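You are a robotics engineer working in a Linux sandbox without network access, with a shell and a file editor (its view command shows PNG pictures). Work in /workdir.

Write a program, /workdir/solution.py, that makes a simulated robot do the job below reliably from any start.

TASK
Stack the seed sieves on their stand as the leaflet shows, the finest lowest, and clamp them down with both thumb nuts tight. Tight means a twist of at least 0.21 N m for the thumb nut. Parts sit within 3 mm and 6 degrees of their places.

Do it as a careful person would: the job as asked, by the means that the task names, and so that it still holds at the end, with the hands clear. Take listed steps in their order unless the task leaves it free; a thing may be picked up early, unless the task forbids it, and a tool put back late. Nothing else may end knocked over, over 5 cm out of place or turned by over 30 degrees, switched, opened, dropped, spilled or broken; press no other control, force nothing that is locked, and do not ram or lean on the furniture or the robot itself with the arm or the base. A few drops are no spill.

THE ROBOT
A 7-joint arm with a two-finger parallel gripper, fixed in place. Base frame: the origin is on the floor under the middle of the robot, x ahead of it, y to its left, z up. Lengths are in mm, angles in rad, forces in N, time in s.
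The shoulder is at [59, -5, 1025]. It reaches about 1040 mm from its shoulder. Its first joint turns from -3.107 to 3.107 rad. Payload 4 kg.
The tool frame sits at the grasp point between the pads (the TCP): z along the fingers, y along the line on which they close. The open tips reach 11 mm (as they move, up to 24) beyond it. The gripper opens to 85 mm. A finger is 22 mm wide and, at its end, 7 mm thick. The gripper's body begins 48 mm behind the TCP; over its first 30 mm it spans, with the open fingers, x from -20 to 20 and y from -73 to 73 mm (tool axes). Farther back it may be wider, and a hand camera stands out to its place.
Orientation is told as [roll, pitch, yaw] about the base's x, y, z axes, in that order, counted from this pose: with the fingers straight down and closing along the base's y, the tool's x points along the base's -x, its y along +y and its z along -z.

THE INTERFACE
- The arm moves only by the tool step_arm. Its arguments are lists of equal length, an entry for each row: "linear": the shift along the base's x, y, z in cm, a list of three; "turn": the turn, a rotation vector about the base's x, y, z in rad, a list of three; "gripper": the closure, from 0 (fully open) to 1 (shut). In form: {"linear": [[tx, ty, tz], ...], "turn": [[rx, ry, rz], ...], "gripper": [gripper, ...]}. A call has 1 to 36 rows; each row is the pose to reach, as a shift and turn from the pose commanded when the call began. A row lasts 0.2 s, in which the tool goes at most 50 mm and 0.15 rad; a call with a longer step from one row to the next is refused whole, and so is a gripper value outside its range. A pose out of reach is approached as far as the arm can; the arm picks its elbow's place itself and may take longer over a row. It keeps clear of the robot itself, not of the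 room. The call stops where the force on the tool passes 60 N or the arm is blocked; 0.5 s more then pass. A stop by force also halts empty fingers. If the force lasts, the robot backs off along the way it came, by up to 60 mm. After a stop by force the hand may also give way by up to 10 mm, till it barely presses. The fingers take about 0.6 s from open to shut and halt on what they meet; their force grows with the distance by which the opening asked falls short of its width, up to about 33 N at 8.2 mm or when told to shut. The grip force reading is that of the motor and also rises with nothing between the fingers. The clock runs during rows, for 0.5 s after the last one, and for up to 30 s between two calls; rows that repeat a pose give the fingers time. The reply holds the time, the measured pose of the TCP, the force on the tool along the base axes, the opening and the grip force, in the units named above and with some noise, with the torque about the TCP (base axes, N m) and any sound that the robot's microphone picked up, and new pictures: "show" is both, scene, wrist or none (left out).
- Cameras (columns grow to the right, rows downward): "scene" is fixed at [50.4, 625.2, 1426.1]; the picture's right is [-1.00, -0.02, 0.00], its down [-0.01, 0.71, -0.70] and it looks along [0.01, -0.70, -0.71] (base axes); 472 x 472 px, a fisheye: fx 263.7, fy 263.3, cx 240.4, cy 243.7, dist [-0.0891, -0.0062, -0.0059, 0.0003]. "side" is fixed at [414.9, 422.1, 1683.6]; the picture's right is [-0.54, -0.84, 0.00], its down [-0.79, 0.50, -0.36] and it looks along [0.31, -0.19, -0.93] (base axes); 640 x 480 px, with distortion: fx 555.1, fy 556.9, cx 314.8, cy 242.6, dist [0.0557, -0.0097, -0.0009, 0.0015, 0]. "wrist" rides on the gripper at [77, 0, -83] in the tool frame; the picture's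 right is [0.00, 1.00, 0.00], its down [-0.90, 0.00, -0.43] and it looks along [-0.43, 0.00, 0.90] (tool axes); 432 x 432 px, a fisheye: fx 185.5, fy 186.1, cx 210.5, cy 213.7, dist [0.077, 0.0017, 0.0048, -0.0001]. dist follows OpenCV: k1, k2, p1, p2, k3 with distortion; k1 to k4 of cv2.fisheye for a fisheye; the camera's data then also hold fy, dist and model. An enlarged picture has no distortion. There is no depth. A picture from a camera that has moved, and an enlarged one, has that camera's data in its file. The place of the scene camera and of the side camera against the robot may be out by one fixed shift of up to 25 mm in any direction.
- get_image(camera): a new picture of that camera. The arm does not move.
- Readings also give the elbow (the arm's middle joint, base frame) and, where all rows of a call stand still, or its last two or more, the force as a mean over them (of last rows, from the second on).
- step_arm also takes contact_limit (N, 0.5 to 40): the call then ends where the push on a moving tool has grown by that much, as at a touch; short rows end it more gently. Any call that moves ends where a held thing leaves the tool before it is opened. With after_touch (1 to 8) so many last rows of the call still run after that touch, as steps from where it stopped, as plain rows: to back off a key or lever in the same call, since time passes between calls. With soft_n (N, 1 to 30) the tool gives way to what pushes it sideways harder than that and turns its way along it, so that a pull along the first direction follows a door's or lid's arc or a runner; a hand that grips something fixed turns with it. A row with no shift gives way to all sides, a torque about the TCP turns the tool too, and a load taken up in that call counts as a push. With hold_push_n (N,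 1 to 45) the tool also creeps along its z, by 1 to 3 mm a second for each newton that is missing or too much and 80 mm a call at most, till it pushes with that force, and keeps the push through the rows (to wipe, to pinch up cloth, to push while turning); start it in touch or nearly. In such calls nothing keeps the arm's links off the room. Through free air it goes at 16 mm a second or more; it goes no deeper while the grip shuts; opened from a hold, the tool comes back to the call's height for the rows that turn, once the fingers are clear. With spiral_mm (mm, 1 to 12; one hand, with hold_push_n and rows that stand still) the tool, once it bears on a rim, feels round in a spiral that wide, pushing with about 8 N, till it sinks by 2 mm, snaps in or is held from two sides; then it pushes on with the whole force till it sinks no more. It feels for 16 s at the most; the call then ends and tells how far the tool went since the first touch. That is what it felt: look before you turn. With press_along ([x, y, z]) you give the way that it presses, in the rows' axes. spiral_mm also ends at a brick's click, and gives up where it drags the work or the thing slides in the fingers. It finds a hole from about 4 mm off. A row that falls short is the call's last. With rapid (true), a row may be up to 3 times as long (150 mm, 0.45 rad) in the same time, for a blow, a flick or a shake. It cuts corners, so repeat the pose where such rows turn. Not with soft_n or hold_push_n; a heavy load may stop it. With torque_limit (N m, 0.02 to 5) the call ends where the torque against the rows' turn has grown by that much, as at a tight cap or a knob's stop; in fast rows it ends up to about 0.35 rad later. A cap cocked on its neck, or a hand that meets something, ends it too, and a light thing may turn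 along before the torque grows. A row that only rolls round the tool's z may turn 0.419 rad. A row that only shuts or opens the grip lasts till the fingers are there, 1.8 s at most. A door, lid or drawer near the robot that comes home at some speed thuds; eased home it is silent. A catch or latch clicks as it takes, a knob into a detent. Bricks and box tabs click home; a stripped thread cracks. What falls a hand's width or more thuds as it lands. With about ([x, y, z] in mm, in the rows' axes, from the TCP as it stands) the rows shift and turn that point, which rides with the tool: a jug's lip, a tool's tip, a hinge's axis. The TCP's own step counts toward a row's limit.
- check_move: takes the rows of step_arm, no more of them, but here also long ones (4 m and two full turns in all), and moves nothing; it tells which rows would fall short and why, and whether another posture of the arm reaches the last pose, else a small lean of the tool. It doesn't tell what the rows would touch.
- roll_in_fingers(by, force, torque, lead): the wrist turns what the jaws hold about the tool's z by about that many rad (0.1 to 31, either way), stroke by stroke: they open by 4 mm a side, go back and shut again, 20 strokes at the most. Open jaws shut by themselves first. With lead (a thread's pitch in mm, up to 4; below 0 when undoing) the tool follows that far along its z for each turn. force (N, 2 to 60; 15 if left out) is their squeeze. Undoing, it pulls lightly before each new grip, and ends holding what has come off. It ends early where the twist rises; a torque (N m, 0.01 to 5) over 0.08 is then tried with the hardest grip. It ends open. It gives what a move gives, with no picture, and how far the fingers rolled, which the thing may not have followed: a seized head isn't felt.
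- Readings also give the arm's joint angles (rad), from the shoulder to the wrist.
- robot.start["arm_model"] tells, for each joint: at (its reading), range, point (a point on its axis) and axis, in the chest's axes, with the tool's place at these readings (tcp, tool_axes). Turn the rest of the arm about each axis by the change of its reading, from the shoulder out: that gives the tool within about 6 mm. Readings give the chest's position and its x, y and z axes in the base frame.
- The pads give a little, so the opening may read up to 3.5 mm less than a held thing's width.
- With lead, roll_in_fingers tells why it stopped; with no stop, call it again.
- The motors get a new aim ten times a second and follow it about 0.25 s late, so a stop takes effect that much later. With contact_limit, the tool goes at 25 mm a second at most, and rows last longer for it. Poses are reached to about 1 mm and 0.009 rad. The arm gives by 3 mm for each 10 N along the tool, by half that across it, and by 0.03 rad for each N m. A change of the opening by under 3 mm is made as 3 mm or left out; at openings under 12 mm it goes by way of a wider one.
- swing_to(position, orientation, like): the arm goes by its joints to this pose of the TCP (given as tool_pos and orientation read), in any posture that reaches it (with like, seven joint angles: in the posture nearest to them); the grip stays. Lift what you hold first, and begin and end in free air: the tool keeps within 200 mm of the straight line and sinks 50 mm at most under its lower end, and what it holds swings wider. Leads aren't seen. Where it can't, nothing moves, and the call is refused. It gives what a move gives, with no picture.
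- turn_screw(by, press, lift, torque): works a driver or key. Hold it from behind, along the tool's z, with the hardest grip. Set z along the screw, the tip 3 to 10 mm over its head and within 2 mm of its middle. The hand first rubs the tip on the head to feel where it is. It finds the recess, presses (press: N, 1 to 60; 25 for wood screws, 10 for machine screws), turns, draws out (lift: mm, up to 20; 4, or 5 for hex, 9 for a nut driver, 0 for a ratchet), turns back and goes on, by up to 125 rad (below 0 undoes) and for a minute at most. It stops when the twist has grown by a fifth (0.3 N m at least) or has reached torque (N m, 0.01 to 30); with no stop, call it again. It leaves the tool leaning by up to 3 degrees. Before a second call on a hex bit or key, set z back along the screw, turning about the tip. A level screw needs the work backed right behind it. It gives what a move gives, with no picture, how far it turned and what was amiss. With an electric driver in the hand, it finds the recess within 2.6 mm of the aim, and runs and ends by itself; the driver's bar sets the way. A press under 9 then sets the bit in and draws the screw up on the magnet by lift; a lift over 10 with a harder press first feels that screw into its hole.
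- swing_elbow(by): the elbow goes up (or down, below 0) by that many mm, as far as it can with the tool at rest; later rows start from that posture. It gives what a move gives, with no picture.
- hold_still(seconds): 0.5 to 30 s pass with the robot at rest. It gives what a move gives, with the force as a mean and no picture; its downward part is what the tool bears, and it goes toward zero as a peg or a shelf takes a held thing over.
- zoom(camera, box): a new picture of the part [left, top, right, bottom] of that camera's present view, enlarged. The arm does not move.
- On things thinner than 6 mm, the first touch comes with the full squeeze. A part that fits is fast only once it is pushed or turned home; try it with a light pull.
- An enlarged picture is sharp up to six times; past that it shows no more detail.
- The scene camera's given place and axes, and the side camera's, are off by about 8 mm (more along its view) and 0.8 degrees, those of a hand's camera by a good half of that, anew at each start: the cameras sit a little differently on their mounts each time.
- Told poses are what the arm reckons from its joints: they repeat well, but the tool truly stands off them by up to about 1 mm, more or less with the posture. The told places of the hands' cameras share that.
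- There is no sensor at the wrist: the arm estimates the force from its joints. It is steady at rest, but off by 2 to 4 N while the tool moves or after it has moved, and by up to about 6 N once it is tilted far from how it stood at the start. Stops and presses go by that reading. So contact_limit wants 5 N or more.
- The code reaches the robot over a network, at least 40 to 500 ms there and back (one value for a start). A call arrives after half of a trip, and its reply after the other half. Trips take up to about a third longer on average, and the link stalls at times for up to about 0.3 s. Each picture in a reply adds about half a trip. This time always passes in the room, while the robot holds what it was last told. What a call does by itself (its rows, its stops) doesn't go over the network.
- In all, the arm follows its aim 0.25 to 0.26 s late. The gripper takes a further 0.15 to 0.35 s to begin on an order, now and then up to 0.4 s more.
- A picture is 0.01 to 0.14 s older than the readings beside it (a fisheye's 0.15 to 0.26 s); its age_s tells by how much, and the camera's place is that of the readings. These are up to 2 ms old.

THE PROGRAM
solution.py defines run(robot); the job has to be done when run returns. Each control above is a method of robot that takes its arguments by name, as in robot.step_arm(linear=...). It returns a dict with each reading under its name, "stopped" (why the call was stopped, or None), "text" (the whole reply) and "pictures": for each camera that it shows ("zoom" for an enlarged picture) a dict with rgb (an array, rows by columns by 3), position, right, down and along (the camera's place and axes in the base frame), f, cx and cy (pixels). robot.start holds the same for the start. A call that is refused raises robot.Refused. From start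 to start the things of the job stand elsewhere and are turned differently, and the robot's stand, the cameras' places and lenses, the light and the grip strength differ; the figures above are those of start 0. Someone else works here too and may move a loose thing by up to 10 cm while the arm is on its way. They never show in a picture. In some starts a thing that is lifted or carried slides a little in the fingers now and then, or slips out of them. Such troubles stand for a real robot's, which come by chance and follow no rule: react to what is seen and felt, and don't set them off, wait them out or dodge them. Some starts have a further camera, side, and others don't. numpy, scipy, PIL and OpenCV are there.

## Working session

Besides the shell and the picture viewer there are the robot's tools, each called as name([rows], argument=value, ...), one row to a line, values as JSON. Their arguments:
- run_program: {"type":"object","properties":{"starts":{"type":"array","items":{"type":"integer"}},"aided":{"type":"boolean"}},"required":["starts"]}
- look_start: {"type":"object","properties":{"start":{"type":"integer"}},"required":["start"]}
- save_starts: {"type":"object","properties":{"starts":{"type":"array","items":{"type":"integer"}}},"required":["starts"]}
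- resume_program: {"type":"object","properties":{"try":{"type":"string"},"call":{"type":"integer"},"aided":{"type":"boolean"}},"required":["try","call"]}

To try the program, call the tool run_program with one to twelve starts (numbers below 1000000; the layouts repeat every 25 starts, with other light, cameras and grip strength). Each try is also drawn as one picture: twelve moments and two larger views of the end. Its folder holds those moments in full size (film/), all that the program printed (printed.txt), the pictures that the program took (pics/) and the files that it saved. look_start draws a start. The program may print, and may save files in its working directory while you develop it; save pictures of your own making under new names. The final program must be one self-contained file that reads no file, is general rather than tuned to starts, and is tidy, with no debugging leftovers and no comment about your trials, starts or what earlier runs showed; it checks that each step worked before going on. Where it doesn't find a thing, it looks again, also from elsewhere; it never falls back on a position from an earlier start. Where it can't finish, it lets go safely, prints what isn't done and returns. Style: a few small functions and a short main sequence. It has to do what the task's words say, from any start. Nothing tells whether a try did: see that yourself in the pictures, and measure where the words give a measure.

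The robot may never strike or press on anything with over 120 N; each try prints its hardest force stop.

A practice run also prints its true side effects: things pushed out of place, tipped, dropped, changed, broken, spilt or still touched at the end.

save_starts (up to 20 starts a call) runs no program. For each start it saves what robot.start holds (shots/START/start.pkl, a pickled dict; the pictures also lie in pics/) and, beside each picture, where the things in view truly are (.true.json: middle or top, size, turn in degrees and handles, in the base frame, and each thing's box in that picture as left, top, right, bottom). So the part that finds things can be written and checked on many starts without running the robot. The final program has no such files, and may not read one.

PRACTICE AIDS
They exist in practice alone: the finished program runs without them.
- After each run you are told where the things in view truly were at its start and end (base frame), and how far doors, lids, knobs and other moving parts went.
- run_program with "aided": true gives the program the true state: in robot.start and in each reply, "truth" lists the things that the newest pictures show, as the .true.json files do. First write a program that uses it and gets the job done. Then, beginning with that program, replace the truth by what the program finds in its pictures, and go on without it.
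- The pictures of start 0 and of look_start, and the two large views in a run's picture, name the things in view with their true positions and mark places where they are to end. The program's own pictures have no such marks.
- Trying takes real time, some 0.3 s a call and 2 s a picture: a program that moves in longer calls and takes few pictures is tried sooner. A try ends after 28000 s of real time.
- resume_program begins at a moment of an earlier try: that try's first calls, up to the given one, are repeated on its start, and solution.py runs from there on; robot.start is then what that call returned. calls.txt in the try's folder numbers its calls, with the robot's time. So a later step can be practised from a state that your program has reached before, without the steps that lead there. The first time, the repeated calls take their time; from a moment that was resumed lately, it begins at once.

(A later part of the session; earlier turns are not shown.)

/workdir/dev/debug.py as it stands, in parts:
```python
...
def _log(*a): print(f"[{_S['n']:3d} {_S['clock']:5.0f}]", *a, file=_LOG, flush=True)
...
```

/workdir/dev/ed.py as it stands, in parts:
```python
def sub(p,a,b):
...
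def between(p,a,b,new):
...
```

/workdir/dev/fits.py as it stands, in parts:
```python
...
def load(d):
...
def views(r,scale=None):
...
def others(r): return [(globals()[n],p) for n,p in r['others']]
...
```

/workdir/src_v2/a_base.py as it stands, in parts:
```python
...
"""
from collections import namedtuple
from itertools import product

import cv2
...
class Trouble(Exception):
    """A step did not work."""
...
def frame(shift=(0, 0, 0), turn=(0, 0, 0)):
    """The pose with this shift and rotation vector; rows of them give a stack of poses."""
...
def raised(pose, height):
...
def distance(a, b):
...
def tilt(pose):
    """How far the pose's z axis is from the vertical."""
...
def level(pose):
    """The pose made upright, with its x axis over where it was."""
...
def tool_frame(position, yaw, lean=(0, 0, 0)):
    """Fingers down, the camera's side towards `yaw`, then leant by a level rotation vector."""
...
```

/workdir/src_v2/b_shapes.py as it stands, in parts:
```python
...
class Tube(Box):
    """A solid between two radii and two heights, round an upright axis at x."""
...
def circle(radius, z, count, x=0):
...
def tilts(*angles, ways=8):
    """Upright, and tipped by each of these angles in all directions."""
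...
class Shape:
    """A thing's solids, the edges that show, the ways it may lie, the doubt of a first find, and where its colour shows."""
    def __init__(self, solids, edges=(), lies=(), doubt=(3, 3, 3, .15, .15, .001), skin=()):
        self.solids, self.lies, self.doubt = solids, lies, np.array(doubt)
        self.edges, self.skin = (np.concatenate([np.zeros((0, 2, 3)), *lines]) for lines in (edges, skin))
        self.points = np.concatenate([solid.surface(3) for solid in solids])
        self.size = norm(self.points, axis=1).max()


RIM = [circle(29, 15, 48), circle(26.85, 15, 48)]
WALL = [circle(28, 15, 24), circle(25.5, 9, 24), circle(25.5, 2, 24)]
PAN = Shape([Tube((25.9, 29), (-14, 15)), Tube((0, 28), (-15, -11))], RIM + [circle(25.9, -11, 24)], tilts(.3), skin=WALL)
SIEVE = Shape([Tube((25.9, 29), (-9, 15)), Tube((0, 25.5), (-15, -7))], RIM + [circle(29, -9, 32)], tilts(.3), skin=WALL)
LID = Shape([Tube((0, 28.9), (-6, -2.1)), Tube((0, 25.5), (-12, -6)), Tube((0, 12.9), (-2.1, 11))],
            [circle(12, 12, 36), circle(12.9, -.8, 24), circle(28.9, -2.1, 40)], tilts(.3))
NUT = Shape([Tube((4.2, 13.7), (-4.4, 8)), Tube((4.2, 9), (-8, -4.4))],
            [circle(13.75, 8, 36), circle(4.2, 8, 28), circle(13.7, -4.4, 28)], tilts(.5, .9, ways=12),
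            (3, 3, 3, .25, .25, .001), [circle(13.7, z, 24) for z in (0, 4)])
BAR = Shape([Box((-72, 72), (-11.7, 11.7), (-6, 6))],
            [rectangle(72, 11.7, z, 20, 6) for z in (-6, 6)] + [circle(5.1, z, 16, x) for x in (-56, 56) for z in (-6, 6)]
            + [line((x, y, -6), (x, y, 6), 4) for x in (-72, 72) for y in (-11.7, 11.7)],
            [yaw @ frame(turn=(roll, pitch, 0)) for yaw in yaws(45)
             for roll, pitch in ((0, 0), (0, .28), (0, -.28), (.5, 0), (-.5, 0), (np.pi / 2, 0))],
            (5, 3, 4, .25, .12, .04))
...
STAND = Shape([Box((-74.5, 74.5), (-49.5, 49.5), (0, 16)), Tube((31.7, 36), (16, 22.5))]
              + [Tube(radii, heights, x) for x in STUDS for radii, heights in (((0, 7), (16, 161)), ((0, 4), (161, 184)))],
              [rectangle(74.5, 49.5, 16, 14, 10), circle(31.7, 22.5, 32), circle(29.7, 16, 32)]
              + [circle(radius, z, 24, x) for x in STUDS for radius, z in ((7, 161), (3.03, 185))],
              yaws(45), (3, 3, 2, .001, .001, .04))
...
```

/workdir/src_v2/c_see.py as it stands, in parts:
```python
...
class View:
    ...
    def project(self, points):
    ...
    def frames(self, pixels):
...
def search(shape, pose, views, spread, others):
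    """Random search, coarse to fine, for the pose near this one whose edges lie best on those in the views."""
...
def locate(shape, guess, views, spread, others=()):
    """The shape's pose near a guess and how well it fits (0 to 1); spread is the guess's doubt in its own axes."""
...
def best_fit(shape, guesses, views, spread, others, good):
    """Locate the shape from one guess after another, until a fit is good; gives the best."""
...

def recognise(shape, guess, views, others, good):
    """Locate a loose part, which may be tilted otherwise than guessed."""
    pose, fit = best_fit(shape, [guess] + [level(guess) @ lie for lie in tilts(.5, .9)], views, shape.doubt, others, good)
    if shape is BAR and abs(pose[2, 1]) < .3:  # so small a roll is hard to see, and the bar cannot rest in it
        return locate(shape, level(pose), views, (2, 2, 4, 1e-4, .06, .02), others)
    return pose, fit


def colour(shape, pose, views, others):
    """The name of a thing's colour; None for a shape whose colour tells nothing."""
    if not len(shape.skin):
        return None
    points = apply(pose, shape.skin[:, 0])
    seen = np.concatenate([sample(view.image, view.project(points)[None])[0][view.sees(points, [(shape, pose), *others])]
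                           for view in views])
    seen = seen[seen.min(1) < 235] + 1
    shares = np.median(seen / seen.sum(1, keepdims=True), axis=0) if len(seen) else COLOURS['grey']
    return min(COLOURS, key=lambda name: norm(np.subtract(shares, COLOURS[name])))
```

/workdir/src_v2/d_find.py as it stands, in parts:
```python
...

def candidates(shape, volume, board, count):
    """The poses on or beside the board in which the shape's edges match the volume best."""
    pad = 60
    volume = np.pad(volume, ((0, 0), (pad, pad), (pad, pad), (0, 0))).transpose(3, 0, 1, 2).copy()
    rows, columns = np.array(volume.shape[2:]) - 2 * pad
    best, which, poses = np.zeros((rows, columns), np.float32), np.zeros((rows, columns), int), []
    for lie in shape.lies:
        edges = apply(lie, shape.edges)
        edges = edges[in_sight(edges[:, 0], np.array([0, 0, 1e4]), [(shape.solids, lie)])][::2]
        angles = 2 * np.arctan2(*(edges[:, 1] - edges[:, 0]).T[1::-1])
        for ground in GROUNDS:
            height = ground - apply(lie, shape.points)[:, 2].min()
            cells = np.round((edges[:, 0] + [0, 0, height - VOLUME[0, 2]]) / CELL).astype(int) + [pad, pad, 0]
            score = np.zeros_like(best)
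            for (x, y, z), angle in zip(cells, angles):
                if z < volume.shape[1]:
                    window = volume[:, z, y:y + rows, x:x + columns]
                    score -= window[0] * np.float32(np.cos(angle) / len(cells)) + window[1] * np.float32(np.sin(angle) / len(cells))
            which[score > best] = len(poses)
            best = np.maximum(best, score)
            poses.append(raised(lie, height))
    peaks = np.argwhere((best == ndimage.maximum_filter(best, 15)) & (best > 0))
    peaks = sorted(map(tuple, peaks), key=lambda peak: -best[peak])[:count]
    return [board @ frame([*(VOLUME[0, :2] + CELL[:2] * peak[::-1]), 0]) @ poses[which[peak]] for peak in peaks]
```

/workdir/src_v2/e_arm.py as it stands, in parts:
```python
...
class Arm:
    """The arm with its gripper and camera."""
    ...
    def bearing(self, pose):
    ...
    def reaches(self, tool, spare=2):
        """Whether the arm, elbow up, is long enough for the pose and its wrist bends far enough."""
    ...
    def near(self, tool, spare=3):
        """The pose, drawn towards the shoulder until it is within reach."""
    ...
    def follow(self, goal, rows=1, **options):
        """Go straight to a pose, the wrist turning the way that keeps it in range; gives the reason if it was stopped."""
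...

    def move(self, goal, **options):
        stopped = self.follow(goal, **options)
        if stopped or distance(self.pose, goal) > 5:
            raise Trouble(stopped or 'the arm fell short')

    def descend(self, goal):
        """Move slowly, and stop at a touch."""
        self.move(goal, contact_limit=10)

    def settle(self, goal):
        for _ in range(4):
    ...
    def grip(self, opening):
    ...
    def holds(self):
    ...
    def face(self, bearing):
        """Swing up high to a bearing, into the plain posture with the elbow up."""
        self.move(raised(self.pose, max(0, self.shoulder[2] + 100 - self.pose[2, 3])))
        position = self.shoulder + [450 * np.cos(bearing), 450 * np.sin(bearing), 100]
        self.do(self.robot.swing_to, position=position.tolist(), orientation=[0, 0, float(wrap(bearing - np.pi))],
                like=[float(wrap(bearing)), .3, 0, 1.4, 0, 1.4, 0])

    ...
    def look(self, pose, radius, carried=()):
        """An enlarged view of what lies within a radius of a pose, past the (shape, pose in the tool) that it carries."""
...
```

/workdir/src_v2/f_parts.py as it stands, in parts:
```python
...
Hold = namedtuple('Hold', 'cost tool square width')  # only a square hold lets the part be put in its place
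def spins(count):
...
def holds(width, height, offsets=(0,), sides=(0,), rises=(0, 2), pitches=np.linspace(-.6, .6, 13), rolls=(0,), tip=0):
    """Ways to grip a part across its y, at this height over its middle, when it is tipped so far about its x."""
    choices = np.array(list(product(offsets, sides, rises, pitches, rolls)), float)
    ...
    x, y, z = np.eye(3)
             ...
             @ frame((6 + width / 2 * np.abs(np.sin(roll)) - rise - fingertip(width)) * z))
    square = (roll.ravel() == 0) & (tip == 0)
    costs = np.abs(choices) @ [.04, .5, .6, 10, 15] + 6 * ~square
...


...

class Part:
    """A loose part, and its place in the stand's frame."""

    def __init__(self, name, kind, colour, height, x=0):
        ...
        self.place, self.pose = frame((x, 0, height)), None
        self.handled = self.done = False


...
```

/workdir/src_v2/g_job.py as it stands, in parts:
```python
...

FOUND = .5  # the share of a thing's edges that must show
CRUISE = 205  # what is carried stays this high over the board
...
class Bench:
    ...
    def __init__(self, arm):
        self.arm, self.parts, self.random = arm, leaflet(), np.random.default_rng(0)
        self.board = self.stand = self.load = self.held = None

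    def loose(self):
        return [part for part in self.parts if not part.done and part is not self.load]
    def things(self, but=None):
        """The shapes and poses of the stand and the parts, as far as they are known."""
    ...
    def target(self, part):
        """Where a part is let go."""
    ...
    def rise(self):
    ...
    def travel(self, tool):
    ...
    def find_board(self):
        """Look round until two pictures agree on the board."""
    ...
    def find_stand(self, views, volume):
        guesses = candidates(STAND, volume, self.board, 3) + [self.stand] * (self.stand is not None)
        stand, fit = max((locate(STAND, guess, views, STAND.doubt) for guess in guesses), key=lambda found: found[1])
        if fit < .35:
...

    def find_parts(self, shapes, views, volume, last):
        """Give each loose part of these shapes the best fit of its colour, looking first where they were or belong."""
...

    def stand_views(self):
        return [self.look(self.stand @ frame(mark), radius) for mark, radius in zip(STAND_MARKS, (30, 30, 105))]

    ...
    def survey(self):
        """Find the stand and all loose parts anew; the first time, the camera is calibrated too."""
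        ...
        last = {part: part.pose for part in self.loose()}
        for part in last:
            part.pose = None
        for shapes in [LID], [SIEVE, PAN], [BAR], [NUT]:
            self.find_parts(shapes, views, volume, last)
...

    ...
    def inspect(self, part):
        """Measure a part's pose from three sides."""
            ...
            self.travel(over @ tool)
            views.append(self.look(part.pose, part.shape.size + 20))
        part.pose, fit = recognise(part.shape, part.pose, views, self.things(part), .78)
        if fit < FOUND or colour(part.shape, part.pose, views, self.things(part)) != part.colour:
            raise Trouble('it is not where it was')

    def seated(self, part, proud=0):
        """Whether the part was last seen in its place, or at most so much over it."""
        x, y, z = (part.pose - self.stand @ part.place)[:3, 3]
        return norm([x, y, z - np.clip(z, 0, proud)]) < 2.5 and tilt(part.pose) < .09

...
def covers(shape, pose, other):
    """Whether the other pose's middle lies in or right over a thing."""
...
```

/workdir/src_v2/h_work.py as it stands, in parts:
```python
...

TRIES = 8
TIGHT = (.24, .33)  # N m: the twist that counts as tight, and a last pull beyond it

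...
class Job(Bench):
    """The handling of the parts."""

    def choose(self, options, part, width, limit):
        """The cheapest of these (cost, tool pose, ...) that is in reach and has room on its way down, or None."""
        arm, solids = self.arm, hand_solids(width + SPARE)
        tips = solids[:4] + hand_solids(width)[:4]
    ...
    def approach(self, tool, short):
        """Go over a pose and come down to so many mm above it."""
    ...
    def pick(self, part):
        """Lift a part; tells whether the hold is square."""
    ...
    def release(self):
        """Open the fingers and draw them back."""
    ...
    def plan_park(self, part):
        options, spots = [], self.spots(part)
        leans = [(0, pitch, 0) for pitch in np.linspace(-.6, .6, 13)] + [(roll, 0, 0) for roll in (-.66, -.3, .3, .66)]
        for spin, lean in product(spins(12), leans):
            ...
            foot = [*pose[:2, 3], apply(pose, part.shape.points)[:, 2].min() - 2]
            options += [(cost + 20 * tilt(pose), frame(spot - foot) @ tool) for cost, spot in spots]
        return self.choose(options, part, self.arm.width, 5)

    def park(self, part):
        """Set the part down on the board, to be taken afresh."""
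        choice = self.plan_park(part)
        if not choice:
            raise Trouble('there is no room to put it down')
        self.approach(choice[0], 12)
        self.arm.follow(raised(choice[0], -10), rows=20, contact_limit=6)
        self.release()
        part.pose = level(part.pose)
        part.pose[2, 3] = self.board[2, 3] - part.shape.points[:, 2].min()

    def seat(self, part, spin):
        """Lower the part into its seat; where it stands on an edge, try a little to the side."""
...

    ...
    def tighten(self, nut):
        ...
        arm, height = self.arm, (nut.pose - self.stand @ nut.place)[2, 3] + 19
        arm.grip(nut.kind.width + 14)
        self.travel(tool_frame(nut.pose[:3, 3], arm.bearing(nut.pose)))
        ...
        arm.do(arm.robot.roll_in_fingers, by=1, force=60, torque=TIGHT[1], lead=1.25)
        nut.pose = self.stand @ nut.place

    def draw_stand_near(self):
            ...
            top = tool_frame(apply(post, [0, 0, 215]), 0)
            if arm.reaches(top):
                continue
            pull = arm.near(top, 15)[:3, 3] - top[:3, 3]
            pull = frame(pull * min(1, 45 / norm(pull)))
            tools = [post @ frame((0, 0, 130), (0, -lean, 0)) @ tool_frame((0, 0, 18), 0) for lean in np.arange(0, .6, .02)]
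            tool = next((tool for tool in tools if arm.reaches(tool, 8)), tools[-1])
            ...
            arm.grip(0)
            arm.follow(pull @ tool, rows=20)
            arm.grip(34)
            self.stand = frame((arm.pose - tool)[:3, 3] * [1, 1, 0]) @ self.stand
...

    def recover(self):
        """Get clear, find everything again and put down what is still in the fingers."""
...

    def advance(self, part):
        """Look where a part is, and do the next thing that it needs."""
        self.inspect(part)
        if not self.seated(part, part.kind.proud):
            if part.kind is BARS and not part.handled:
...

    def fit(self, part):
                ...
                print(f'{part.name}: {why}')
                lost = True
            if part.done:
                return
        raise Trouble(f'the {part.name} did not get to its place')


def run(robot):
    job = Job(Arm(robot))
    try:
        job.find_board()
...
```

```bash
cd /workdir/dev && export OMP_NUM_THREADS=1 OPENBLAS_NUM_THREADS=1 && cat > scale.py <<'E'
from fits import *
from multiprocessing import Pool
R=[r for d in ('019_start165','019_start172','019_start156') for r in load(d) if r['label']=='inspect' and r['shape'] in ('PAN','SIEVE','LID') ]
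def one(i):
    r=R[i]; sh=globals()[r['shape']]
    T=[t for t in r['truth'] if 'tilt' in t and t['name'] not in ('sieve stand','sieve board')]; t=min(T,key=lambda t:norm(r['pose'][:3,3]-t['centre']))
    pose,q=locate(sh,r['guess'],views(r,2.7),sh.doubt,others(r))
    return f"{r['shape']:5s} {t['tilt']:2d} q {r['q']:.2f}->{q:.2f} {(r['pose'][:3,3]-t['centre']).round(1)} {(pose[:3,3]-t['centre']).round(1)} tilt {np.degrees(tilt(r['pose'])):.1f} {np.degrees(tilt(pose)):.1f}"
with Pool(2) as p: print('\n'.join(p.map(one,range(0,len(R),2),1)))
E
timeout 570 python scale.py; cd ..; python - <<'E'
import re,glob,numpy as np
o=[]
for f in glob.glob('runs/01[679]_*/log.txt'):
    for l in open(f):
        if 'off place' in l:
            v=np.array(re.search(r'off place \[(.*?)\]',l)[1].split(),float)
            if np.hypot(*v[:2])<10 and abs(v[2])<5: o.append(v)
o=np.array(o); print(len(o),np.percentile(np.hypot(o[:,0],o[:,1]),[50,90,99,100]),np.percentile(o[:,2],[0,1,10,50,90,99,100]))
E
```

```text
PAN    0 q 0.74->0.73 [ 0.5  2.  -0.5] [ 0.5  1.8 -0.8] tilt 0.4 0.1
SIEVE  0 q 0.59->0.69 [ 1.5  2.  -0.5] [ 1.5  1.9 -0.7] tilt 1.3 0.5
SIEVE  0 q 0.57->0.64 [ 0.8  1.4 -2.9] [ 0.8  1.5 -2.8] tilt 1.2 0.8
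SIEVE  0 q 0.72->0.73 [0.4 1.5 1.1] [0.4 1.7 0.8] tilt 0.2 0.7
SIEVE  0 q 0.56->0.64 [ 1.6  2.5 -0.2] [ 1.7  2.3 -0.6] tilt 5.1 3.3
LID    0 q 0.70->0.71 [ 1.1  1.3 -0.2] [ 1.1  1.4 -0.1] tilt 0.4 0.6
PAN    0 q 0.88->0.94 [-0.6 -0.   0. ] [-0.6 -0.  -0. ] tilt 0.4 0.3
SIEVE  0 q 0.79->0.95 [-1.2  1.   0.6] [-0.9  0.9  0.1] tilt 2.2 0.4
SIEVE 19 q 0.69->0.83 [-1.  -0.2  0.4] [-1.  -0.1 -0.1] tilt 19.4 18.8
SIEVE  0 q 0.83->0.93 [-1.   0.8  0.4] [-1.   0.8  0.4] tilt 0.2 0.2
SIEVE  0 q 0.70->0.85 [-1.1  0.7  0. ] [-1.1  0.8 -0. ] tilt 0.3 0.7
LID    0 q 0.71->0.68 [-1.   0.6 -0.1] [-1.   0.6  0. ] tilt 0.2 0.1
PAN    0 q 0.92->0.95 [ 0.4 -0.2  0.8] [ 0.4 -0.2  0.7] tilt 0.3 0.3
SIEVE  0 q 0.58->0.67 [-0.   0.2  0.9] [0.1 0.2 0.8] tilt 1.4 0.3
SIEVE  0 q 0.69->0.78 [ 0.4 -0.2  1.9] [ 0.4 -0.1  1.9] tilt 0.3 0.4
SIEVE  0 q 0.91->0.96 [0.4 0.1 1. ] [0.4 0.1 1. ] tilt 0.3 0.1
SIEVE  0 q 0.57->0.72 [ 0.5 -0.1 -0. ] [ 0.5 -0.1  0. ] tilt 0.5 0.4
LID    0 q 0.68->0.75 [0.4 0.3 0.7] [0.4 0.2 0.8] tilt 0.4 0.7
170 [0.64031242 1.14320488 1.59084577 2.54950976] [-4.2   -3.862 -0.6    0.2    1.     1.3    1.6  ]
```

```bash
cd /workdir && cat dev/ed.py dev/only.py && python - <<'E'
import sys; sys.path.insert(0,'dev')
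from ed import *
import os; os.chdir('/workdir')
E
sed -n 1,40p dev/p1.py; cat runs/019_start174/printed.txt | head; python - <<'E'
import pickle
f=open('/workdir/runs/019_start174/fits.pkl','rb')
r=pickle.load(f); print(r['truth'][2:5])
E
```

```text
def sub(p,a,b):
    p='/workdir/'+(p if '/' in p else 'src/'+p); s=open(p).read(); assert s.count(a)>=1,(p,a); open(p,'w').write(s.replace(a,b))
def between(p,a,b,new):
    p='/workdir/'+(p if '/' in p else 'src/'+p); s=open(p).read(); i=s.index(a); j=s.index(b,i) if b else len(s); open(p,'w').write(s[:i]+new+s[j:])

_leaflet = leaflet
def _only(job):
    return [p for p in job.parts if any(n in p.name for n in ONLY)]
def _run(robot):
    job = Job(Arm(robot))
    try:
        job.find_board()
        for part in _only(job):
            job.fit(part)
        print('ok')
    except Trouble as why:
        print(f'Stopped: {why}')
from lib import *
cal=pickle.load(open('/workdir/dev/cal.pkl','rb'))
class R:
    def __init__(s,start): s.start=start
NAMES={'lid':['sieve lid'],'first thumb nut':['thumb nut','nut2'],'second thumb nut':['thumb nut','nut2']}
def one(s):
    D=data(s); arm=Arm(R(D['start'])); arm.width=85; job=Job(arm); V=[View(p,arm) for p in D['survey']]; T=truth(s)
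    t=time.time()
    job.board=match_board(D['fish'][0])[0]
    vol=job.scan(V); job.find_stand(V,vol); e0=rv(inv(stand_truth(s))@job.stand)
    arm.mount,job.stand=cal[s]; vol=job.scan(V); dz=job.board[2,3]-job.stand[2,3]; job.board[2,3]=job.stand[2,3]; t1=time.time()-t
    for sh in [LID],[SIEVE,PAN],[BAR],[NUT]: job.find_parts(sh,V,vol)
    out=f'{s} t {t1:.0f} {time.time()-t:.0f} st {e0[:3].round(0)} {(e0[5]+90)%180-90:.1f} dz {dz:.1f} |'
    for p in job.parts:
        if p.pose is None: out+=f' {p.name} MISSING'; continue
        d,n=min((norm(p.pose[:3,3]-T[n]['centre']),n) for n in NAMES.get(p.name,[p.name]))
        out+=f" {d:.1f}/{np.degrees(tilt(p.pose))-T[n]['tilt']%180:.0f}"
    print(out,flush=True)
    return s,(job.board,job.stand,[p.pose for p in job.parts])
if __name__=='__main__':
    from multiprocessing import Pool
    cv2.setNumThreads(1)
    S=[int(a) for a in sys.argv[1:]] or STARTS
    r=dict(Pool(2).map(one,S,1))
    if len(S)>20: pickle.dump(r,open('/workdir/dev/p1.pkl','wb'))
second thumb nut: stopped in row 5: the held thing left the tool; the commanded pose is now the measured one
second thumb nut: stopped in row 2: the held thing left the tool; the commanded pose is now the measured one
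second thumb nut: it sits badly in the fingers
second thumb nut: it is not where it was
second thumb nut: stopped in row 1: the held thing left the tool; the commanded pose is now the measured one
Stopped: the second thumb nut did not get to its place. Not done: second thumb nut
[{'name': 'blue sieve', 'centre': [531.0, 9.0, 764.0], 'size': [58.0, 58.0, 30.0], 'yaw': -104.0, 'tilt': 0, 'foot_top_z': [749.0, 779.0]}, {'name': 'green sieve', 'centre': [635.0, 489.0, 764.0], 'size': [58.0, 58.0, 30.0], 'yaw': -38.0, 'tilt': 0, 'foot_top_z': [749.0, 779.0]}, {'name': 'yellow sieve', 'centre': [554.0, 105.0, 764.0], 'size': [58.0, 58.0, 30.0], 'yaw': -90.0, 'tilt': 0, 'foot_top_z': [749.0, 779.0]}]
```

```bash
cd /workdir && python - <<'E'
import sys; sys.path.insert(0,'dev')
from ed import *
sub('a_base.py','from collections import namedtuple\n','from collections import namedtuple\nfrom contextlib import suppress\n')
# shapes
sub('b_shapes.py',"""        self.size = norm(self.points, axis=1).max()
""","""        self.size = norm(self.points, axis=1).max()
        self.flip = frame((0, 0, solids[0].low[2] + solids[0].high[2]), (np.pi, 0, 0))  # turns its first solid over in place
""")
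sub('b_shapes.py',"""RIM = [circle""","""TIPPED = tilts(.5, .9)
OVERTURNED = [frame(turn=(np.pi, 0, 0))] + tilts(np.pi / 2, ways=12)[1:]
RIM = [circle""")
between('b_shapes.py','NUT = Shape','BAR = Shape',"""NUT = Shape([Tube((4.3, 13.7), (-4, 8)), Tube((5.4, 11), (-8, -4))],
            [circle(13.75, 8, 36), circle(4.3, 8, 28), circle(13.7, -4, 28), circle(11, -8, 28), circle(5.4, -8, 28)],
            tilts(.5, .9, ways=12), (3, 3, 3, .25, .25, .001), [circle(13.7, z, 24) for z in (0, 4)])
""")
# seeing
between('c_see.py','def recognise','def colour','''def recognise(shape, guess, views, others, good, upset):
    """Locate a loose part, which may be tilted otherwise than guessed; one that was upset may lie any way up."""
    guesses = [guess] + [level(guess) @ lie for lie in TIPPED + OVERTURNED * upset]
    pose, fit = best_fit(shape, guesses, views, shape.doubt, others, good)
    if shape is BAR and abs(pose[2, 1]) < .3:  # so small a roll is hard to see, and the bar cannot rest in it
        return locate(shape, level(pose), views, (2, 2, 4, 1e-4, .06, .02), others)
    if shape is not BAR and upset:  # an underside looks much like a top, but its edges show less well
        flipped = locate(shape, pose @ shape.flip, views, shape.doubt, others)
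        return max((pose, fit), flipped, key=lambda found: found[1] * (1 - .1 * found[0][2, 2]))
    return pose, fit


''')
sub('d_find.py','def candidates(shape, volume, board, count):','def candidates(shape, lies, volume, board, count):')
sub('d_find.py','for lie in shape.lies:','for lie in lies:')
# arm
between('e_arm.py','    def move(self','    def descend','''    def move(self, goal, **options):
        for _ in range(2):
            stopped = self.follow(goal, **options)
            if stopped:
                raise Trouble(stopped)
            if distance(self.pose, goal) < 5:
                return
        raise Trouble('the arm fell short')

''')
# parts
between('f_parts.py','    square = (roll','class Part','''    steep = np.maximum(np.abs(pitch.ravel()) - .61, 0)
    square = (roll.ravel() == 0) & (steep == 0) & (tip == 0)
    costs = np.abs(choices) @ [.04, .5, .6, 10, 15] + 20 * steep + 6 * ~square
    return [Hold(*hold, width) for hold in zip(costs, tools, square)]


def righting_holds(width, height):
    """Ways to grip a round part that lies on its side or its head."""
    pitches = np.linspace(.75, np.pi, 40)
    return holds(width, height, rises=(0, 4, 8), pitches=np.r_[-pitches, pitches])


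class Kind:
    """How a part is handled: it sinks by `entry` into its seat, then stands `proud` of its place; it fits in any of `turns`."""

    def __init__(self, shape, holds, entry, proud=0, turns=spins(36)):
        self.shape, self.holds, self.entry, self.proud, self.turns = shape, holds, entry, proud, np.array(turns)

    def askew(self, pose):
        """How far such a part is from being the right way up."""
        return np.arccos((pose @ self.turns)[:, 2, 2].max().clip(-1, 1))


PANS = Kind(PAN, holds(58, 8) + righting_holds(58, .5), 7)
SIEVES = Kind(SIEVE, holds(58, 8) + righting_holds(58, 3), 6)
LIDS = Kind(LID, holds(26, 6.5), 6)
BARS = Kind(BAR, holds(24, 3, range(-45, 46, 15))
            + holds(24, 3, range(-60, 61, 20), (-4, 0, 4), (0, 2, 4, 6), (-.2, 0, .2), np.linspace(-.82, .82, 42))
            + holds(12, 9, range(-40, 41, 20), (0,), (0,), (-.2, 0, .2), np.linspace(-.3, .3, 13), tip=np.pi / 2),
            24, turns=[frame()] + [frame(turn=np.pi * axis) for axis in np.eye(3)])
NUTS = Kind(NUT, holds(27.5, 1.6) + righting_holds(27.5, 2), 4.5, proud=7.5)


''')
sub('f_parts.py','self.handled = self.done = False','self.handled = self.tight = self.done = False')
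# bench
sub('g_job.py','FOUND = .5 ','FOUND = .45 ')
sub('g_job.py',"""        self.board = self.stand = self.load = self.held = None
""","""        self.board = self.stand = self.load = self.held = None
        self.upset = set()  # the shapes of parts that may have fallen over
""")
sub('g_job.py','candidates(STAND, volume','candidates(STAND, STAND.lies, volume')
between('g_job.py','    def find_parts','    def stand_views','''    def taken(self, pose):
        """Whether another thing is known to be right there."""
        return any(distance(pose, other) < 12 for _, other in self.things())

    def find_parts(self, shapes, views, volume, last):
        """Give each loose part of these shapes the best fit of its colour, looking first where it was or belongs."""
        shape, upset = shapes[0], bool(self.upset & set(shapes))
        fits = {part: .45 for part in self.loose() if part.shape in shapes}
        places = [pose for part in fits for pose in [last[part]] + [self.target(part)] * part.handled if pose is not None]
        finds = [pose for lies in [shape.lies] + [OVERTURNED] * upset for pose in candidates(shape, lies, volume, self.board, 16)]
        for rank, guess in enumerate(places + finds, -len(places)):
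            close, others = [view for view in views if view.frames(view.project(guess[:3, 3]))], self.things()
            if min(fits.values(), default=1) > .72 or not close or rank >= 0 and any(covers(*other, guess) for other in others):
                continue
            pose, fit = recognise(shape, guess, close, others, .65, upset)
            name = colour(shape, pose, close, others)
            part = min((part for part in fits if part.colour == name), key=fits.get, default=None)
            if part and fit > fits[part] and not self.taken(pose):
                part.pose, fits[part] = pose if fit > .6 else guess, fit

''')
sub('g_job.py',"""        for part in last:
            part.pose = last[part] if part.pose is None else part.pose
""","""        for part, pose in last.items():  # what was not seen may be hidden, so the hand keeps clear of where it was
            if part.pose is None and pose is not None and not self.taken(pose):
                part.pose = pose
""")
sub('g_job.py',"""            views.append(self.look(part.pose, part.shape.size + 20))
        part.pose, fit = recognise(part.shape, part.pose, views, self.things(part), .78)
""","""            views.append(self.look(part.pose, max(80, part.shape.size + 20)))
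        part.pose, fit = recognise(part.shape, part.pose, views, self.things(part), .78, part.shape in self.upset)
""")
sub('g_job.py',"< 2.5 and tilt(part.pose) < .09","< 2.8 and part.kind.askew(part.pose) < .1")
# work
sub('h_work.py','TRIES = 8\nTIGHT = (.24, .33)','TRIES = 10\nLEEWAY = 42  # how far the stand may be drawn from where it stood\nTIGHT = (.22, .33)')
sub('h_work.py','''    """The handling of the parts."""

''','''    """The handling of the parts."""

    leeway = LEEWAY

''')
sub('h_work.py',"np.linspace(-.6, .6, 13)] + [(roll, 0, 0) for roll in (-.66, -.3, .3, .66)]","np.linspace(-.68, .68, 15)] + [(roll, 0, 0) for roll in (-.66, -.3, .3, .66)]")
sub('h_work.py','cost + 20 * tilt(pose)','cost + 20 * part.kind.askew(pose)')
between('h_work.py','    def park(self','    def seat(self','''    def park(self, part):
        """Set the part down, to be taken afresh: as upright as can be on the board, else where it came from."""
        tool, = self.plan_park(part) or [part.pose @ inv(self.held)]
        self.approach(tool, 12)
        self.arm.follow(raised(tool, -10), rows=20, contact_limit=6)
        self.release()
        if part.kind.askew(part.pose) < 1.1:
            part.pose = level(part.pose)
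            part.pose[2, 3] = self.board[2, 3] - part.shape.points[:, 2].min()

''')
sub('h_work.py','arm.grip(nut.kind.width + 14)','arm.grip(nut.kind.holds[0].width + 14)')
sub('h_work.py',"        nut.pose = self.stand @ nut.place\n","        nut.pose, nut.tight = self.stand @ nut.place, True\n")
sub('h_work.py',"""            if arm.reaches(top):
                continue
            pull = arm.near(top, 15)[:3, 3] - top[:3, 3]
            pull = frame(pull * min(1, 45 / norm(pull)))
""","""            if arm.reaches(top) or self.leeway < 1:
                continue
            pull = arm.near(top, 15)[:3, 3] - top[:3, 3]
            pull *= min(1, self.leeway / norm(pull))
""")
sub('h_work.py',"""            arm.follow(pull @ tool, rows=20)
""","""            self.leeway -= norm(pull)
            arm.follow(frame(pull) @ tool, rows=20)
""")
sub('h_work.py',"        if not self.seated(part, part.kind.proud):","        if not part.tight and not self.seated(part, part.kind.proud):")
sub('h_work.py',"""                lost = True
            if part.done:""","""                lost = True
                if part.handled:
                    self.upset.add(part.shape)
            if part.done:""")
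between('h_work.py',"\n\ndef run(robot)",None,'''
    def withdraw(self):
        """Set down what is still in the fingers, and take the hand well clear."""
        with suppress(Trouble):
            if self.load:
                self.park(self.load)
        with suppress(Trouble):
            if self.load:
                self.arm.follow(raised(self.arm.pose, -CRUISE), contact_limit=6)
                self.release()
            self.arm.face(self.arm.bearing(self.arm.pose))


def run(robot):
    job = Job(Arm(robot))
    try:
        job.find_board()
        for part in job.parts:
            job.fit(part)
        print('The sieves are stacked and both thumb nuts are tight.')
    except Trouble as why:
        print(f'Stopped: {why}. Not done:', ', '.join(part.name for part in job.parts if not part.done))
    finally:
        job.withdraw()
''')
E
cat > dev/flip.py <<'E'

def _run(robot):
    job = Job(Arm(robot))
    parts = [p for p in job.parts if any(n in p.name for n in ONLY)]
    global locate
    try:
        job.find_board()
        job.recover()
        for part in parts:
            job.inspect(part)
            part.pose = part.pose @ part.shape.flip
            real = locate
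            for k in range(STEPS):
                if k:
                    guess = part.pose.copy()
                    T = [t for t in _S['truth'] if 'tilt' in t and t['name'] not in ('sieve stand', 'sieve board')]
                    job.travel(tool_frame(guess[:3, 3], job.arm.bearing(guess))); job.look(guess, 80)
                    t = min([t for t in _S['truth'] if 'tilt' in t and t['name'] not in ('sieve stand', 'sieve board')], key=lambda t: norm(guess[:3, 3] - t['centre']))
                    _log('TRUE', t)
                    z = guess[:3, 2] * [1, 1, 0]; z /= norm(z)
                    true = frame(t['centre'], np.cross([0, 0, 1], -z) * np.pi / 2)
                    views = []
                    over = frame(true[:3, 3], (0, 0, job.arm.bearing(true)))
                    for tool in tool_frame((-200, 0, 0), 0, (0, -.3, 0)), tool_frame((0, 0, 0), -1), tool_frame((0, 0, 0), 1):
                        job.travel(over @ tool); views.append(job.look(true, 80))
                    _S['label'] = 'side'; true = locate(part.shape, true, views, part.shape.doubt, job.things(part))[0]
                    part.pose = true @ part.shape.flip
                locate = lambda shape, pose, *a: (pose, 1)
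                job.pick(part)
                locate = real
                job.park(part)
            job.upset.add(part.shape)
            part.pose = None; part.handled = True
        job.recover()
        for part in parts:
            if FIT: job.fit(part)
            else:
                try: job.inspect(part)
                except Trouble as why: print(why)
        print('ok')
    except Trouble as why:
        print(f'Stopped: {why}')
    finally:
        job.withdraw()
E
cat > flip.sh <<'E'
#!/bin/sh
cd /workdir; S=$1; F=$2; shift; shift; cat src/?_*.py dev/debug.py dev/flip.py > solution.py; echo "STEPS, FIT, ONLY = $S, $F, '$*'.split()" >> solution.py; python -m py_compile solution.py
E
chmod +x flip.sh; ./flip.sh 2 0 pan blue first; ls runs/*start0* runs/*start100* -d
```

```text
runs/004_start0
runs/012_start0
runs/017_start100
```

run_program(starts=[0,1], aided=true)

```text
start 0: the program ran to its end; ended at 270 s after 124 calls; force stops 0; side effects: none; picture: runs/020_start0/film.png
truly, at the start (base frame, mm): sieve stand middle [679.0, 240.0, 842.0], turned -90.0 degrees; catch pan middle [622.0, 385.0, 764.0], turned -63.0 degrees; blue sieve middle [659.0, -15.0, 764.0], turned 154.0 degrees; green sieve middle [797.0, 446.0, 764.0], turned 29.0 degrees; yellow sieve middle [577.0, 231.0, 764.0], turned 178.0 degrees; red sieve middle [772.0, 361.0, 764.0], turned 96.0 degrees; sieve lid middle [709.0, 105.0, 761.0], turned -90.0 degrees; clamp bar middle [781.0, 15.0, 755.0], turned -82.0 degrees; thumb nut middle [519.0, 424.0, 749.0], turned -55.0 degrees; thumb nut middle [576.0, 134.0, 757.0], turned -136.0 degrees; sieve board middle [689.0, 240.0, 750.0], turned -90.0 degrees
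truly, at the end (base frame, mm): sieve stand middle [679.0, 240.0, 842.0], turned -90.0 degrees; catch pan middle [614.0, 392.0, 764.0], turned 3.0 degrees; blue sieve middle [640.0, -45.0, 761.0], turned 152.0 degrees; green sieve middle [797.0, 446.0, 764.0], turned 29.0 degrees; yellow sieve middle [577.0, 231.0, 764.0], turned 178.0 degrees; red sieve middle [772.0, 361.0, 764.0], turned 96.0 degrees; sieve lid middle [709.0, 105.0, 761.0], turned -90.0 degrees; clamp bar middle [781.0, 15.0, 755.0], turned -82.0 degrees; thumb nut middle [519.0, 424.0, 749.0], turned -55.0 degrees; thumb nut middle [576.0, 134.0, 757.0], turned -136.0 degrees; sieve board middle [689.0, 240.0, 750.0], turned -90.0 degrees; clear tube middle [776.0, -175.0, 806.0], turned -90.0 degrees; clear tube middle [836.0, -175.0, 806.0], turned -90.0 degrees; walnut peg middle [798.0, -235.0, 790.0], turned -90.0 degrees
Stopped: stopped in row 5: the held thing left the tool; the commanded pose is now the measured one

start 1: the program ran to its end; ended at 269 s after 124 calls; force stops 0; side effects: none; picture: runs/020_start1/film.png
truly, at the start (base frame, mm): sieve stand middle [679.0, 140.0, 842.0], turned -90.0 degrees; catch pan middle [604.0, 275.0, 764.0], turned -90.0 degrees; blue sieve middle [749.0, -50.0, 764.0], turned 170.0 degrees; green sieve middle [600.0, 376.0, 764.0], turned 27.0 degrees; yellow sieve middle [612.0, 13.0, 764.0], turned -179.0 degrees; red sieve middle [751.0, 348.0, 764.0], turned -154.0 degrees; sieve lid middle [638.0, -75.0, 761.0], turned 135.0 degrees; clamp bar middle [789.0, 140.0, 765.0], turned -90.0 degrees; thumb nut middle [570.0, 139.0, 757.0], turned 93.0 degrees; thumb nut middle [772.0, 36.0, 757.0], turned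 -172.0 degrees; sieve board middle [689.0, 140.0, 750.0], turned -90.0 degrees
truly, at the end (base frame, mm): sieve stand middle [679.0, 140.0, 842.0], turned -90.0 degrees; catch pan middle [576.0, 267.0, 764.0], turned 25.0 degrees; blue sieve middle [736.0, -50.0, 764.0], turned 170.0 degrees; green sieve middle [600.0, 376.0, 764.0], turned 27.0 degrees; yellow sieve middle [612.0, 13.0, 764.0], turned -179.0 degrees; red sieve middle [751.0, 348.0, 764.0], turned -154.0 degrees; sieve lid middle [638.0, -75.0, 761.0], turned 135.0 degrees; clamp bar middle [789.0, 140.0, 765.0], turned -90.0 degrees; thumb nut middle [570.0, 139.0, 757.0], turned 93.0 degrees; thumb nut middle [772.0, 36.0, 757.0], turned -172.0 degrees; clear tube middle [776.0, -275.0, 806.0], turned -90.0 degrees; clear tube middle [836.0, -275.0, 806.0], turned -90.0 degrees; sieve board middle [689.0, 140.0, 750.0], turned -90.0 degrees; clear tube middle [896.0, -275.0, 806.0], turned -90.0 degrees; walnut peg middle [798.0, -335.0, 790.0], turned -90.0 degrees; clear tube middle [956.0, -275.0, 806.0], turned -90.0 degrees
Stopped: stopped in row 4: the held thing left the tool; the commanded pose is now the measured one
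```

```bash
cd /workdir; tail -n +6 runs/020_start0/log.txt | cut -c1-220; tail -12 runs/020_start1/log.txt | cut -c1-220; cd dev; python raw.py 3 330 020_start0:$(grep -o "fit#[0-9]* side" ../runs/020_start0/log.txt | tr -dc '0-9\n' | paste -sd,)
```

```text
[ 62    95]   off place [-144.8  -57.7  -15.8]
[ 62    95]   hold [  8.2   0.   -9.8  -0.  141.4   0. ] flat False 58 tool [614.9 381.4 775.8] 38.7 0s
[ 69   118]   width 58.1 force 32.9
[ 69   118] PARK catch pan j [ 0.8  0.5  0.3  1.6 -0.2  0.3  0.1]
[ 69   118]   park [608.  403.2 792.3] tool tilt 39.0 part tilt 78.0
[ 73   136]     step_arm stopped in row 16: the force on the tool changed by as much as was ask   [607.7, 403.7, 790.0] F [-0.2, 1.1, 1.6] w 58.1
[ 79   146] TRUE {'name': 'catch pan', 'centre': [612.0, 409.0, 778.0], 'size': [58.0, 58.0, 30.0], 'yaw': 31.0, 'tilt': 90, 'foot_top_z': [745.0, 811.0]}
[ 85   157]   fit#3 side PAN q 0.86 moved [-0.2 -0.3 -0.4  0.2 -0.8  0. ] tilt 89.8 err [-0.  -0.5  0.1] true tilt 90 catch pan
[ 85   157]   hold [11.   0.   7.7 -0.  57.   0. ] flat False 58 tool [612.1 400.9 788.5] 37.7 0s
[ 92   178]   width 57.1 force 32.9
[ 92   178] PARK catch pan j [ 0.2  0.8 -0.3  1.  -0.5  1.1  2. ]
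[ 92   178]   park [607.3 403.7 784.3] tool tilt 39.0 part tilt 18.0
[ 96   195]     step_arm stopped in row 17: the force on the tool changed by as much as was ask   [607.6, 403.8, 781.5] F [0.7, 0.0, 0.6] w 57.1
[106   214]   fit#4 inspect SIEVE q 0.75 moved [-0.1  1.7  0.1  0.1  0.2  0.4] tilt 0.4 err [0.6 1.  0.9] true tilt 0 blue sieve
[106   214]   off place [254.6 -18.6 -40. ]
[106   214]   hold [  8.2   0.   -7.3  -0.  141.4   0. ] flat False 58 tool [651.4 -14.1 778.2] 38.4 0s
[113   241]     step_arm stopped in row 5: the held thing left the tool; the commanded pose is    [651.8, -14.2, 928.5] F [-1.7, 1.6, -0.3] w 0.0
[113   241] !!! TROUBLE in pick stopped in row 5: the held thing left the tool; the commanded pose is now the measured one
[113   241] PARK blue sieve j [ 0.   0.5  0.1  1.9 -0.9  0.1  0.9]
[113   241]   park [581.7  19.3 792.2] tool tilt 39.0 part tilt 78.0
[124   270] SHORT [ 516.5   20.8 1124.7] [ 516.7   21.2 1017.2] 39.0 [0.384, 0.888, 0.546, 0.843, -0.044, 2.053, 0.614] clock: 269.5 tool_pos: [516.7, 21.2, 1017.2] orientation: [0.014, -0.663, -2.627] ft_force: [1.2, 0.
[124   270] END cpu 40
[ 92   180]   park [580.7 273.1 781.7] tool tilt 39.0 part tilt 11.0
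[ 96   198]     step_arm stopped in row 19: the force on the tool changed by as much as was ask   [580.6, 273.9, 777.8] F [-2.4, 0.9, 0.7] w 57.6
[106   216]   fit#4 inspect SIEVE q 0.81 moved [ 0.3 -0.1  0.1 -0.1 -0.8  0.1] tilt 0.7 err [-0.3  1.9  0.6] true tilt 0 blue sieve
[106   216]   off place [189.7  69.6 -39.7]
[106   216]   hold [  8.2   0.   -7.3  -0.  141.4   0. ] flat False 58 tool [740.6 -48.  777.9] 38.4 0s
[113   239]     step_arm stopped in row 4: the held thing left the tool; the commanded pose is    [740.6, -48.5, 899.0] F [-1.0, 2.3, 1.4] w 0.0
[113   239] !!! TROUBLE in pick stopped in row 4: the held thing left the tool; the commanded pose is now the measured one
[113   239] PARK blue sieve j [-0.1  0.7  0.1  1.7 -0.5  0.2  0.6]
[113   239]   park [748.3 -49.8 791.5] tool tilt 39.0 part tilt 77.0
[118   258]     step_arm stopped in row 12: the force on the tool changed by as much as was ask   [748.9, -49.7, 797.4] F [-0.3, 3.3, 1.6] w 0.0
[124   269] SHORT [ 719.6  -58.  1124.7] [ 717.   -56.  1011.1] 39.0 [-0.351, 1.234, 0.77, 0.035, -1.478, 2.035, -1.48] clock: 268.9 tool_pos: [717.0, -56.0, 1011.1] orientation: [-0.012, -0.677, 1.571] ft_force: [-0.7, 
[124   269] END cpu 34
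```

View /workdir/pics/a.png

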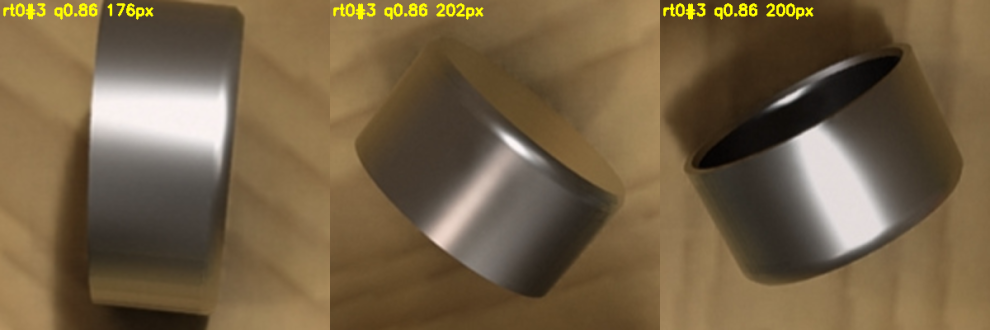

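```bash
cd /workdir && sed -n '108,114p' runs/020_start0/all.txt | cut -c1-210;  sed -n '108,114p' runs/020_start1/all.txt | cut -c1-210; python - <<'E'
import sys; sys.path.insert(0,'dev')
from ed import *
sub('e_arm.py',"self.move(raised(self.pose, max(0, self.shoulder[2] + 100 - self.pose[2, 3])))","self.move(self.near(raised(self.pose, max(0, self.shoulder[2] + 100 - self.pose[2, 3]))))")
between('h_work.py','    def recover(self','    def advance','''    def get_clear(self):
        """Feel whether the load is still there, and rise."""
        self.arm.grip(self.arm.opening)
        if not self.arm.holds():
            self.load = None
            self.arm.grip(max(self.arm.opening, 40))
        self.rise()

    def recover(self):
        """Find everything again, and put down what is still in the fingers."""
        self.get_clear()
        self.survey()
        if self.load:
            self.park(self.load)

''')
sub('h_work.py',"""        with suppress(Trouble):
            if self.load:
                self.park""","""        with suppress(Trouble):
            self.get_clear()
            if self.load:
                self.park""")
E
```

```text
108 224.5 pick step_arm 14 [-6.1 -0.3 -5.7] [650.8, -14.0, 974.8] [-0.005, 0.667, 3.14] [-2.0, 1.0, 0.1] [-0.12, -0.1, -0.22] 69.6 [0.276, 0.391, 0.424, 1.885, -0.752, 0.298, 0.726] None
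109 231.7 pick step_arm 5 [   0.6   -0.1 -156.6] [652.1, -14.1, 818.1] [-0.003, 0.672, 3.141] [-0.5, 0.0, 0.1] [-0.06, -0.08, -0.04] 69.6 [-0.339, 0.756, -0.429, 2.009, -0.684, -0.339, 0.852] None
110 231.7 pick zoom 0  None None None None None None None
111 236.9 pick step_arm 21 [ -0.7   0.  -43.9] [651.2, -14.2, 773.7] [-0.003, 0.672, 3.14] [-1.8, 0.4, 0.9] [-0.06, -0.03, -0.04] 69.6 [-0.38, 0.888, -0.494, 2.016, -0.597, -0.469, 0.826] None
112 239.1 pick step_arm 2 [0 0 0] [651.1, -14.7, 773.8] [-0.011, 0.672, 3.138] [-1.0, 0.4, 0.7] [-0.11, 0.03, -0.06] 57.1 [-0.389, 0.888, -0.499, 2.014, -0.59, -0.464, 0.824] None
113 241.2 pick step_arm 7 [  0.    0.  200.6] [651.8, -14.2, 928.5] [-0.011, 0.67, 3.134] [-1.7, 1.6, -0.3] [-0.18, -0.23, -0.22] 0.0 [0.04, 0.457, 0.115, 1.941, -0.859, 0.113, 0.867] stopped in row 5: the held
114 242.7 park step_arm 3 [ 0.  0. 46.] [651.8, -14.6, 975.0] [-0.011, 0.67, 3.134] [0.3, 0.4, -1.4] [-0.11, -0.15, -0.08] 0.0 [0.236, 0.387, 0.375, 1.885, -0.73, 0.284, 0.707] None
108 222.2 pick step_arm 14 [ 0.5 -0.7 -5.6] [740.2, -48.4, 974.0] [0.018, 0.672, -3.129] [-1.2, 3.2, 1.5] [-0.14, 0.09, -0.15] 69.8 [0.028, 0.559, 0.192, 1.576, -0.438, 0.372, 0.464] None
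109 229.4 pick step_arm 5 [   0.4    0.4 -156.1] [740.9, -47.2, 818.2] [0.009, 0.669, -3.128] [0.2, 0.9, 2.2] [0.08, 0.29, 0.03] 69.8 [-0.178, 0.819, -0.124, 1.693, -0.447, -0.033, 0.586] None
110 229.4 pick zoom 0  None None None None None None None
111 234.8 pick step_arm 21 [ -0.3  -0.8 -44.3] [740.7, -48.6, 773.8] [0.009, 0.667, -3.128] [-0.6, 1.4, 1.5] [0.14, 0.35, -0.07] 69.8 [-0.222, 0.915, -0.188, 1.695, -0.408, -0.134, 0.59] None
112 236.9 pick step_arm 2 [0 0 0] [740.9, -48.5, 773.3] [0.009, 0.667, -3.128] [-1.1, 1.7, 1.9] [0.13, 0.35, -0.07] 57.6 [-0.222, 0.916, -0.19, 1.695, -0.407, -0.136, 0.59] None
113 238.6 pick step_arm 7 [  0.    0.  200.7] [740.6, -48.5, 899.0] [0.014, 0.672, -3.131] [-1.0, 2.3, 1.4] [-0.07, 0.25, -0.08] 0.0 [-0.059, 0.665, 0.058, 1.658, -0.527, 0.171, 0.59] stopped in row 4: the held
114 240.2 park step_arm 3 [ 0.   0.  74.9] [740.4, -48.6, 974.6] [0.014, 0.672, -3.131] [-1.6, 1.3, 1.4] [0.01, 0.06, -0.05] 0.0 [0.037, 0.559, 0.209, 1.574, -0.466, 0.379, 0.489] None
```

```bash
cd /workdir && cat > dev/flip.py <<'E'

def _true(job, guess):
    job.travel(tool_frame(guess[:3, 3], job.arm.bearing(guess))); job.look(guess, 120)
    t = min([t for t in _S['truth'] if 'tilt' in t and t['name'] not in ('sieve stand', 'sieve board')], key=lambda t: norm(guess[:3, 3] - t['centre']))
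    _log('TRUE', t['name'], t['centre'], t['tilt'])
    z = guess[:3, 2] * [1, 1, 0]; z /= norm(z) + 1e-9
    return t, frame(t['centre'], np.cross([0, 0, 1], -z) * np.radians(t['tilt']))

def _run(robot):
    job = Job(Arm(robot))
    parts = [p for p in job.parts if any(n in p.name for n in ONLY)]
    global locate
    real = locate
    try:
        job.find_board()
        job.recover()
        for part, steps in zip(parts, STEPS):
            t, true = _true(job, part.pose)
            for k in range(5):
                if t['tilt'] > 90 * steps - 20: break
                if t['tilt'] < 60:
                    part.pose = frame(t['centre']); job.inspect(part); true = part.pose
                else:
                    views, over = [], frame(true[:3, 3], (0, 0, job.arm.bearing(true)))
                    for tool in tool_frame((-200, 0, 0), 0, (0, -.3, 0)), tool_frame((0, 0, 0), -1), tool_frame((0, 0, 0), 1):
                        job.travel(over @ tool); views.append(job.look(true, 80))
                    _S['label'] = 'side'; true = locate(part.shape, true, views, part.shape.doubt, job.things(part))[0]
                part.pose = true @ part.shape.flip
                locate = lambda shape, pose, *a: (pose, 1)
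                try:
                    job.pick(part); job.park(part)
                except Trouble:
                    job.get_clear()
                locate = real
                t, true = _true(job, part.pose)
            job.upset.add(part.shape)
            part.pose = None; part.handled = True
        job.recover()
        for part in parts:
            if FIT: job.fit(part)
            else:
                try: job.inspect(part)
                except Trouble as why: print(why)
        print('ok')
    except Trouble as why:
        print(f'Stopped: {why}')
    finally:
        job.withdraw()
E
./flip.sh "(2,2,1,2,1)" 0 pan blue green first second
```

```text
(no output)
```

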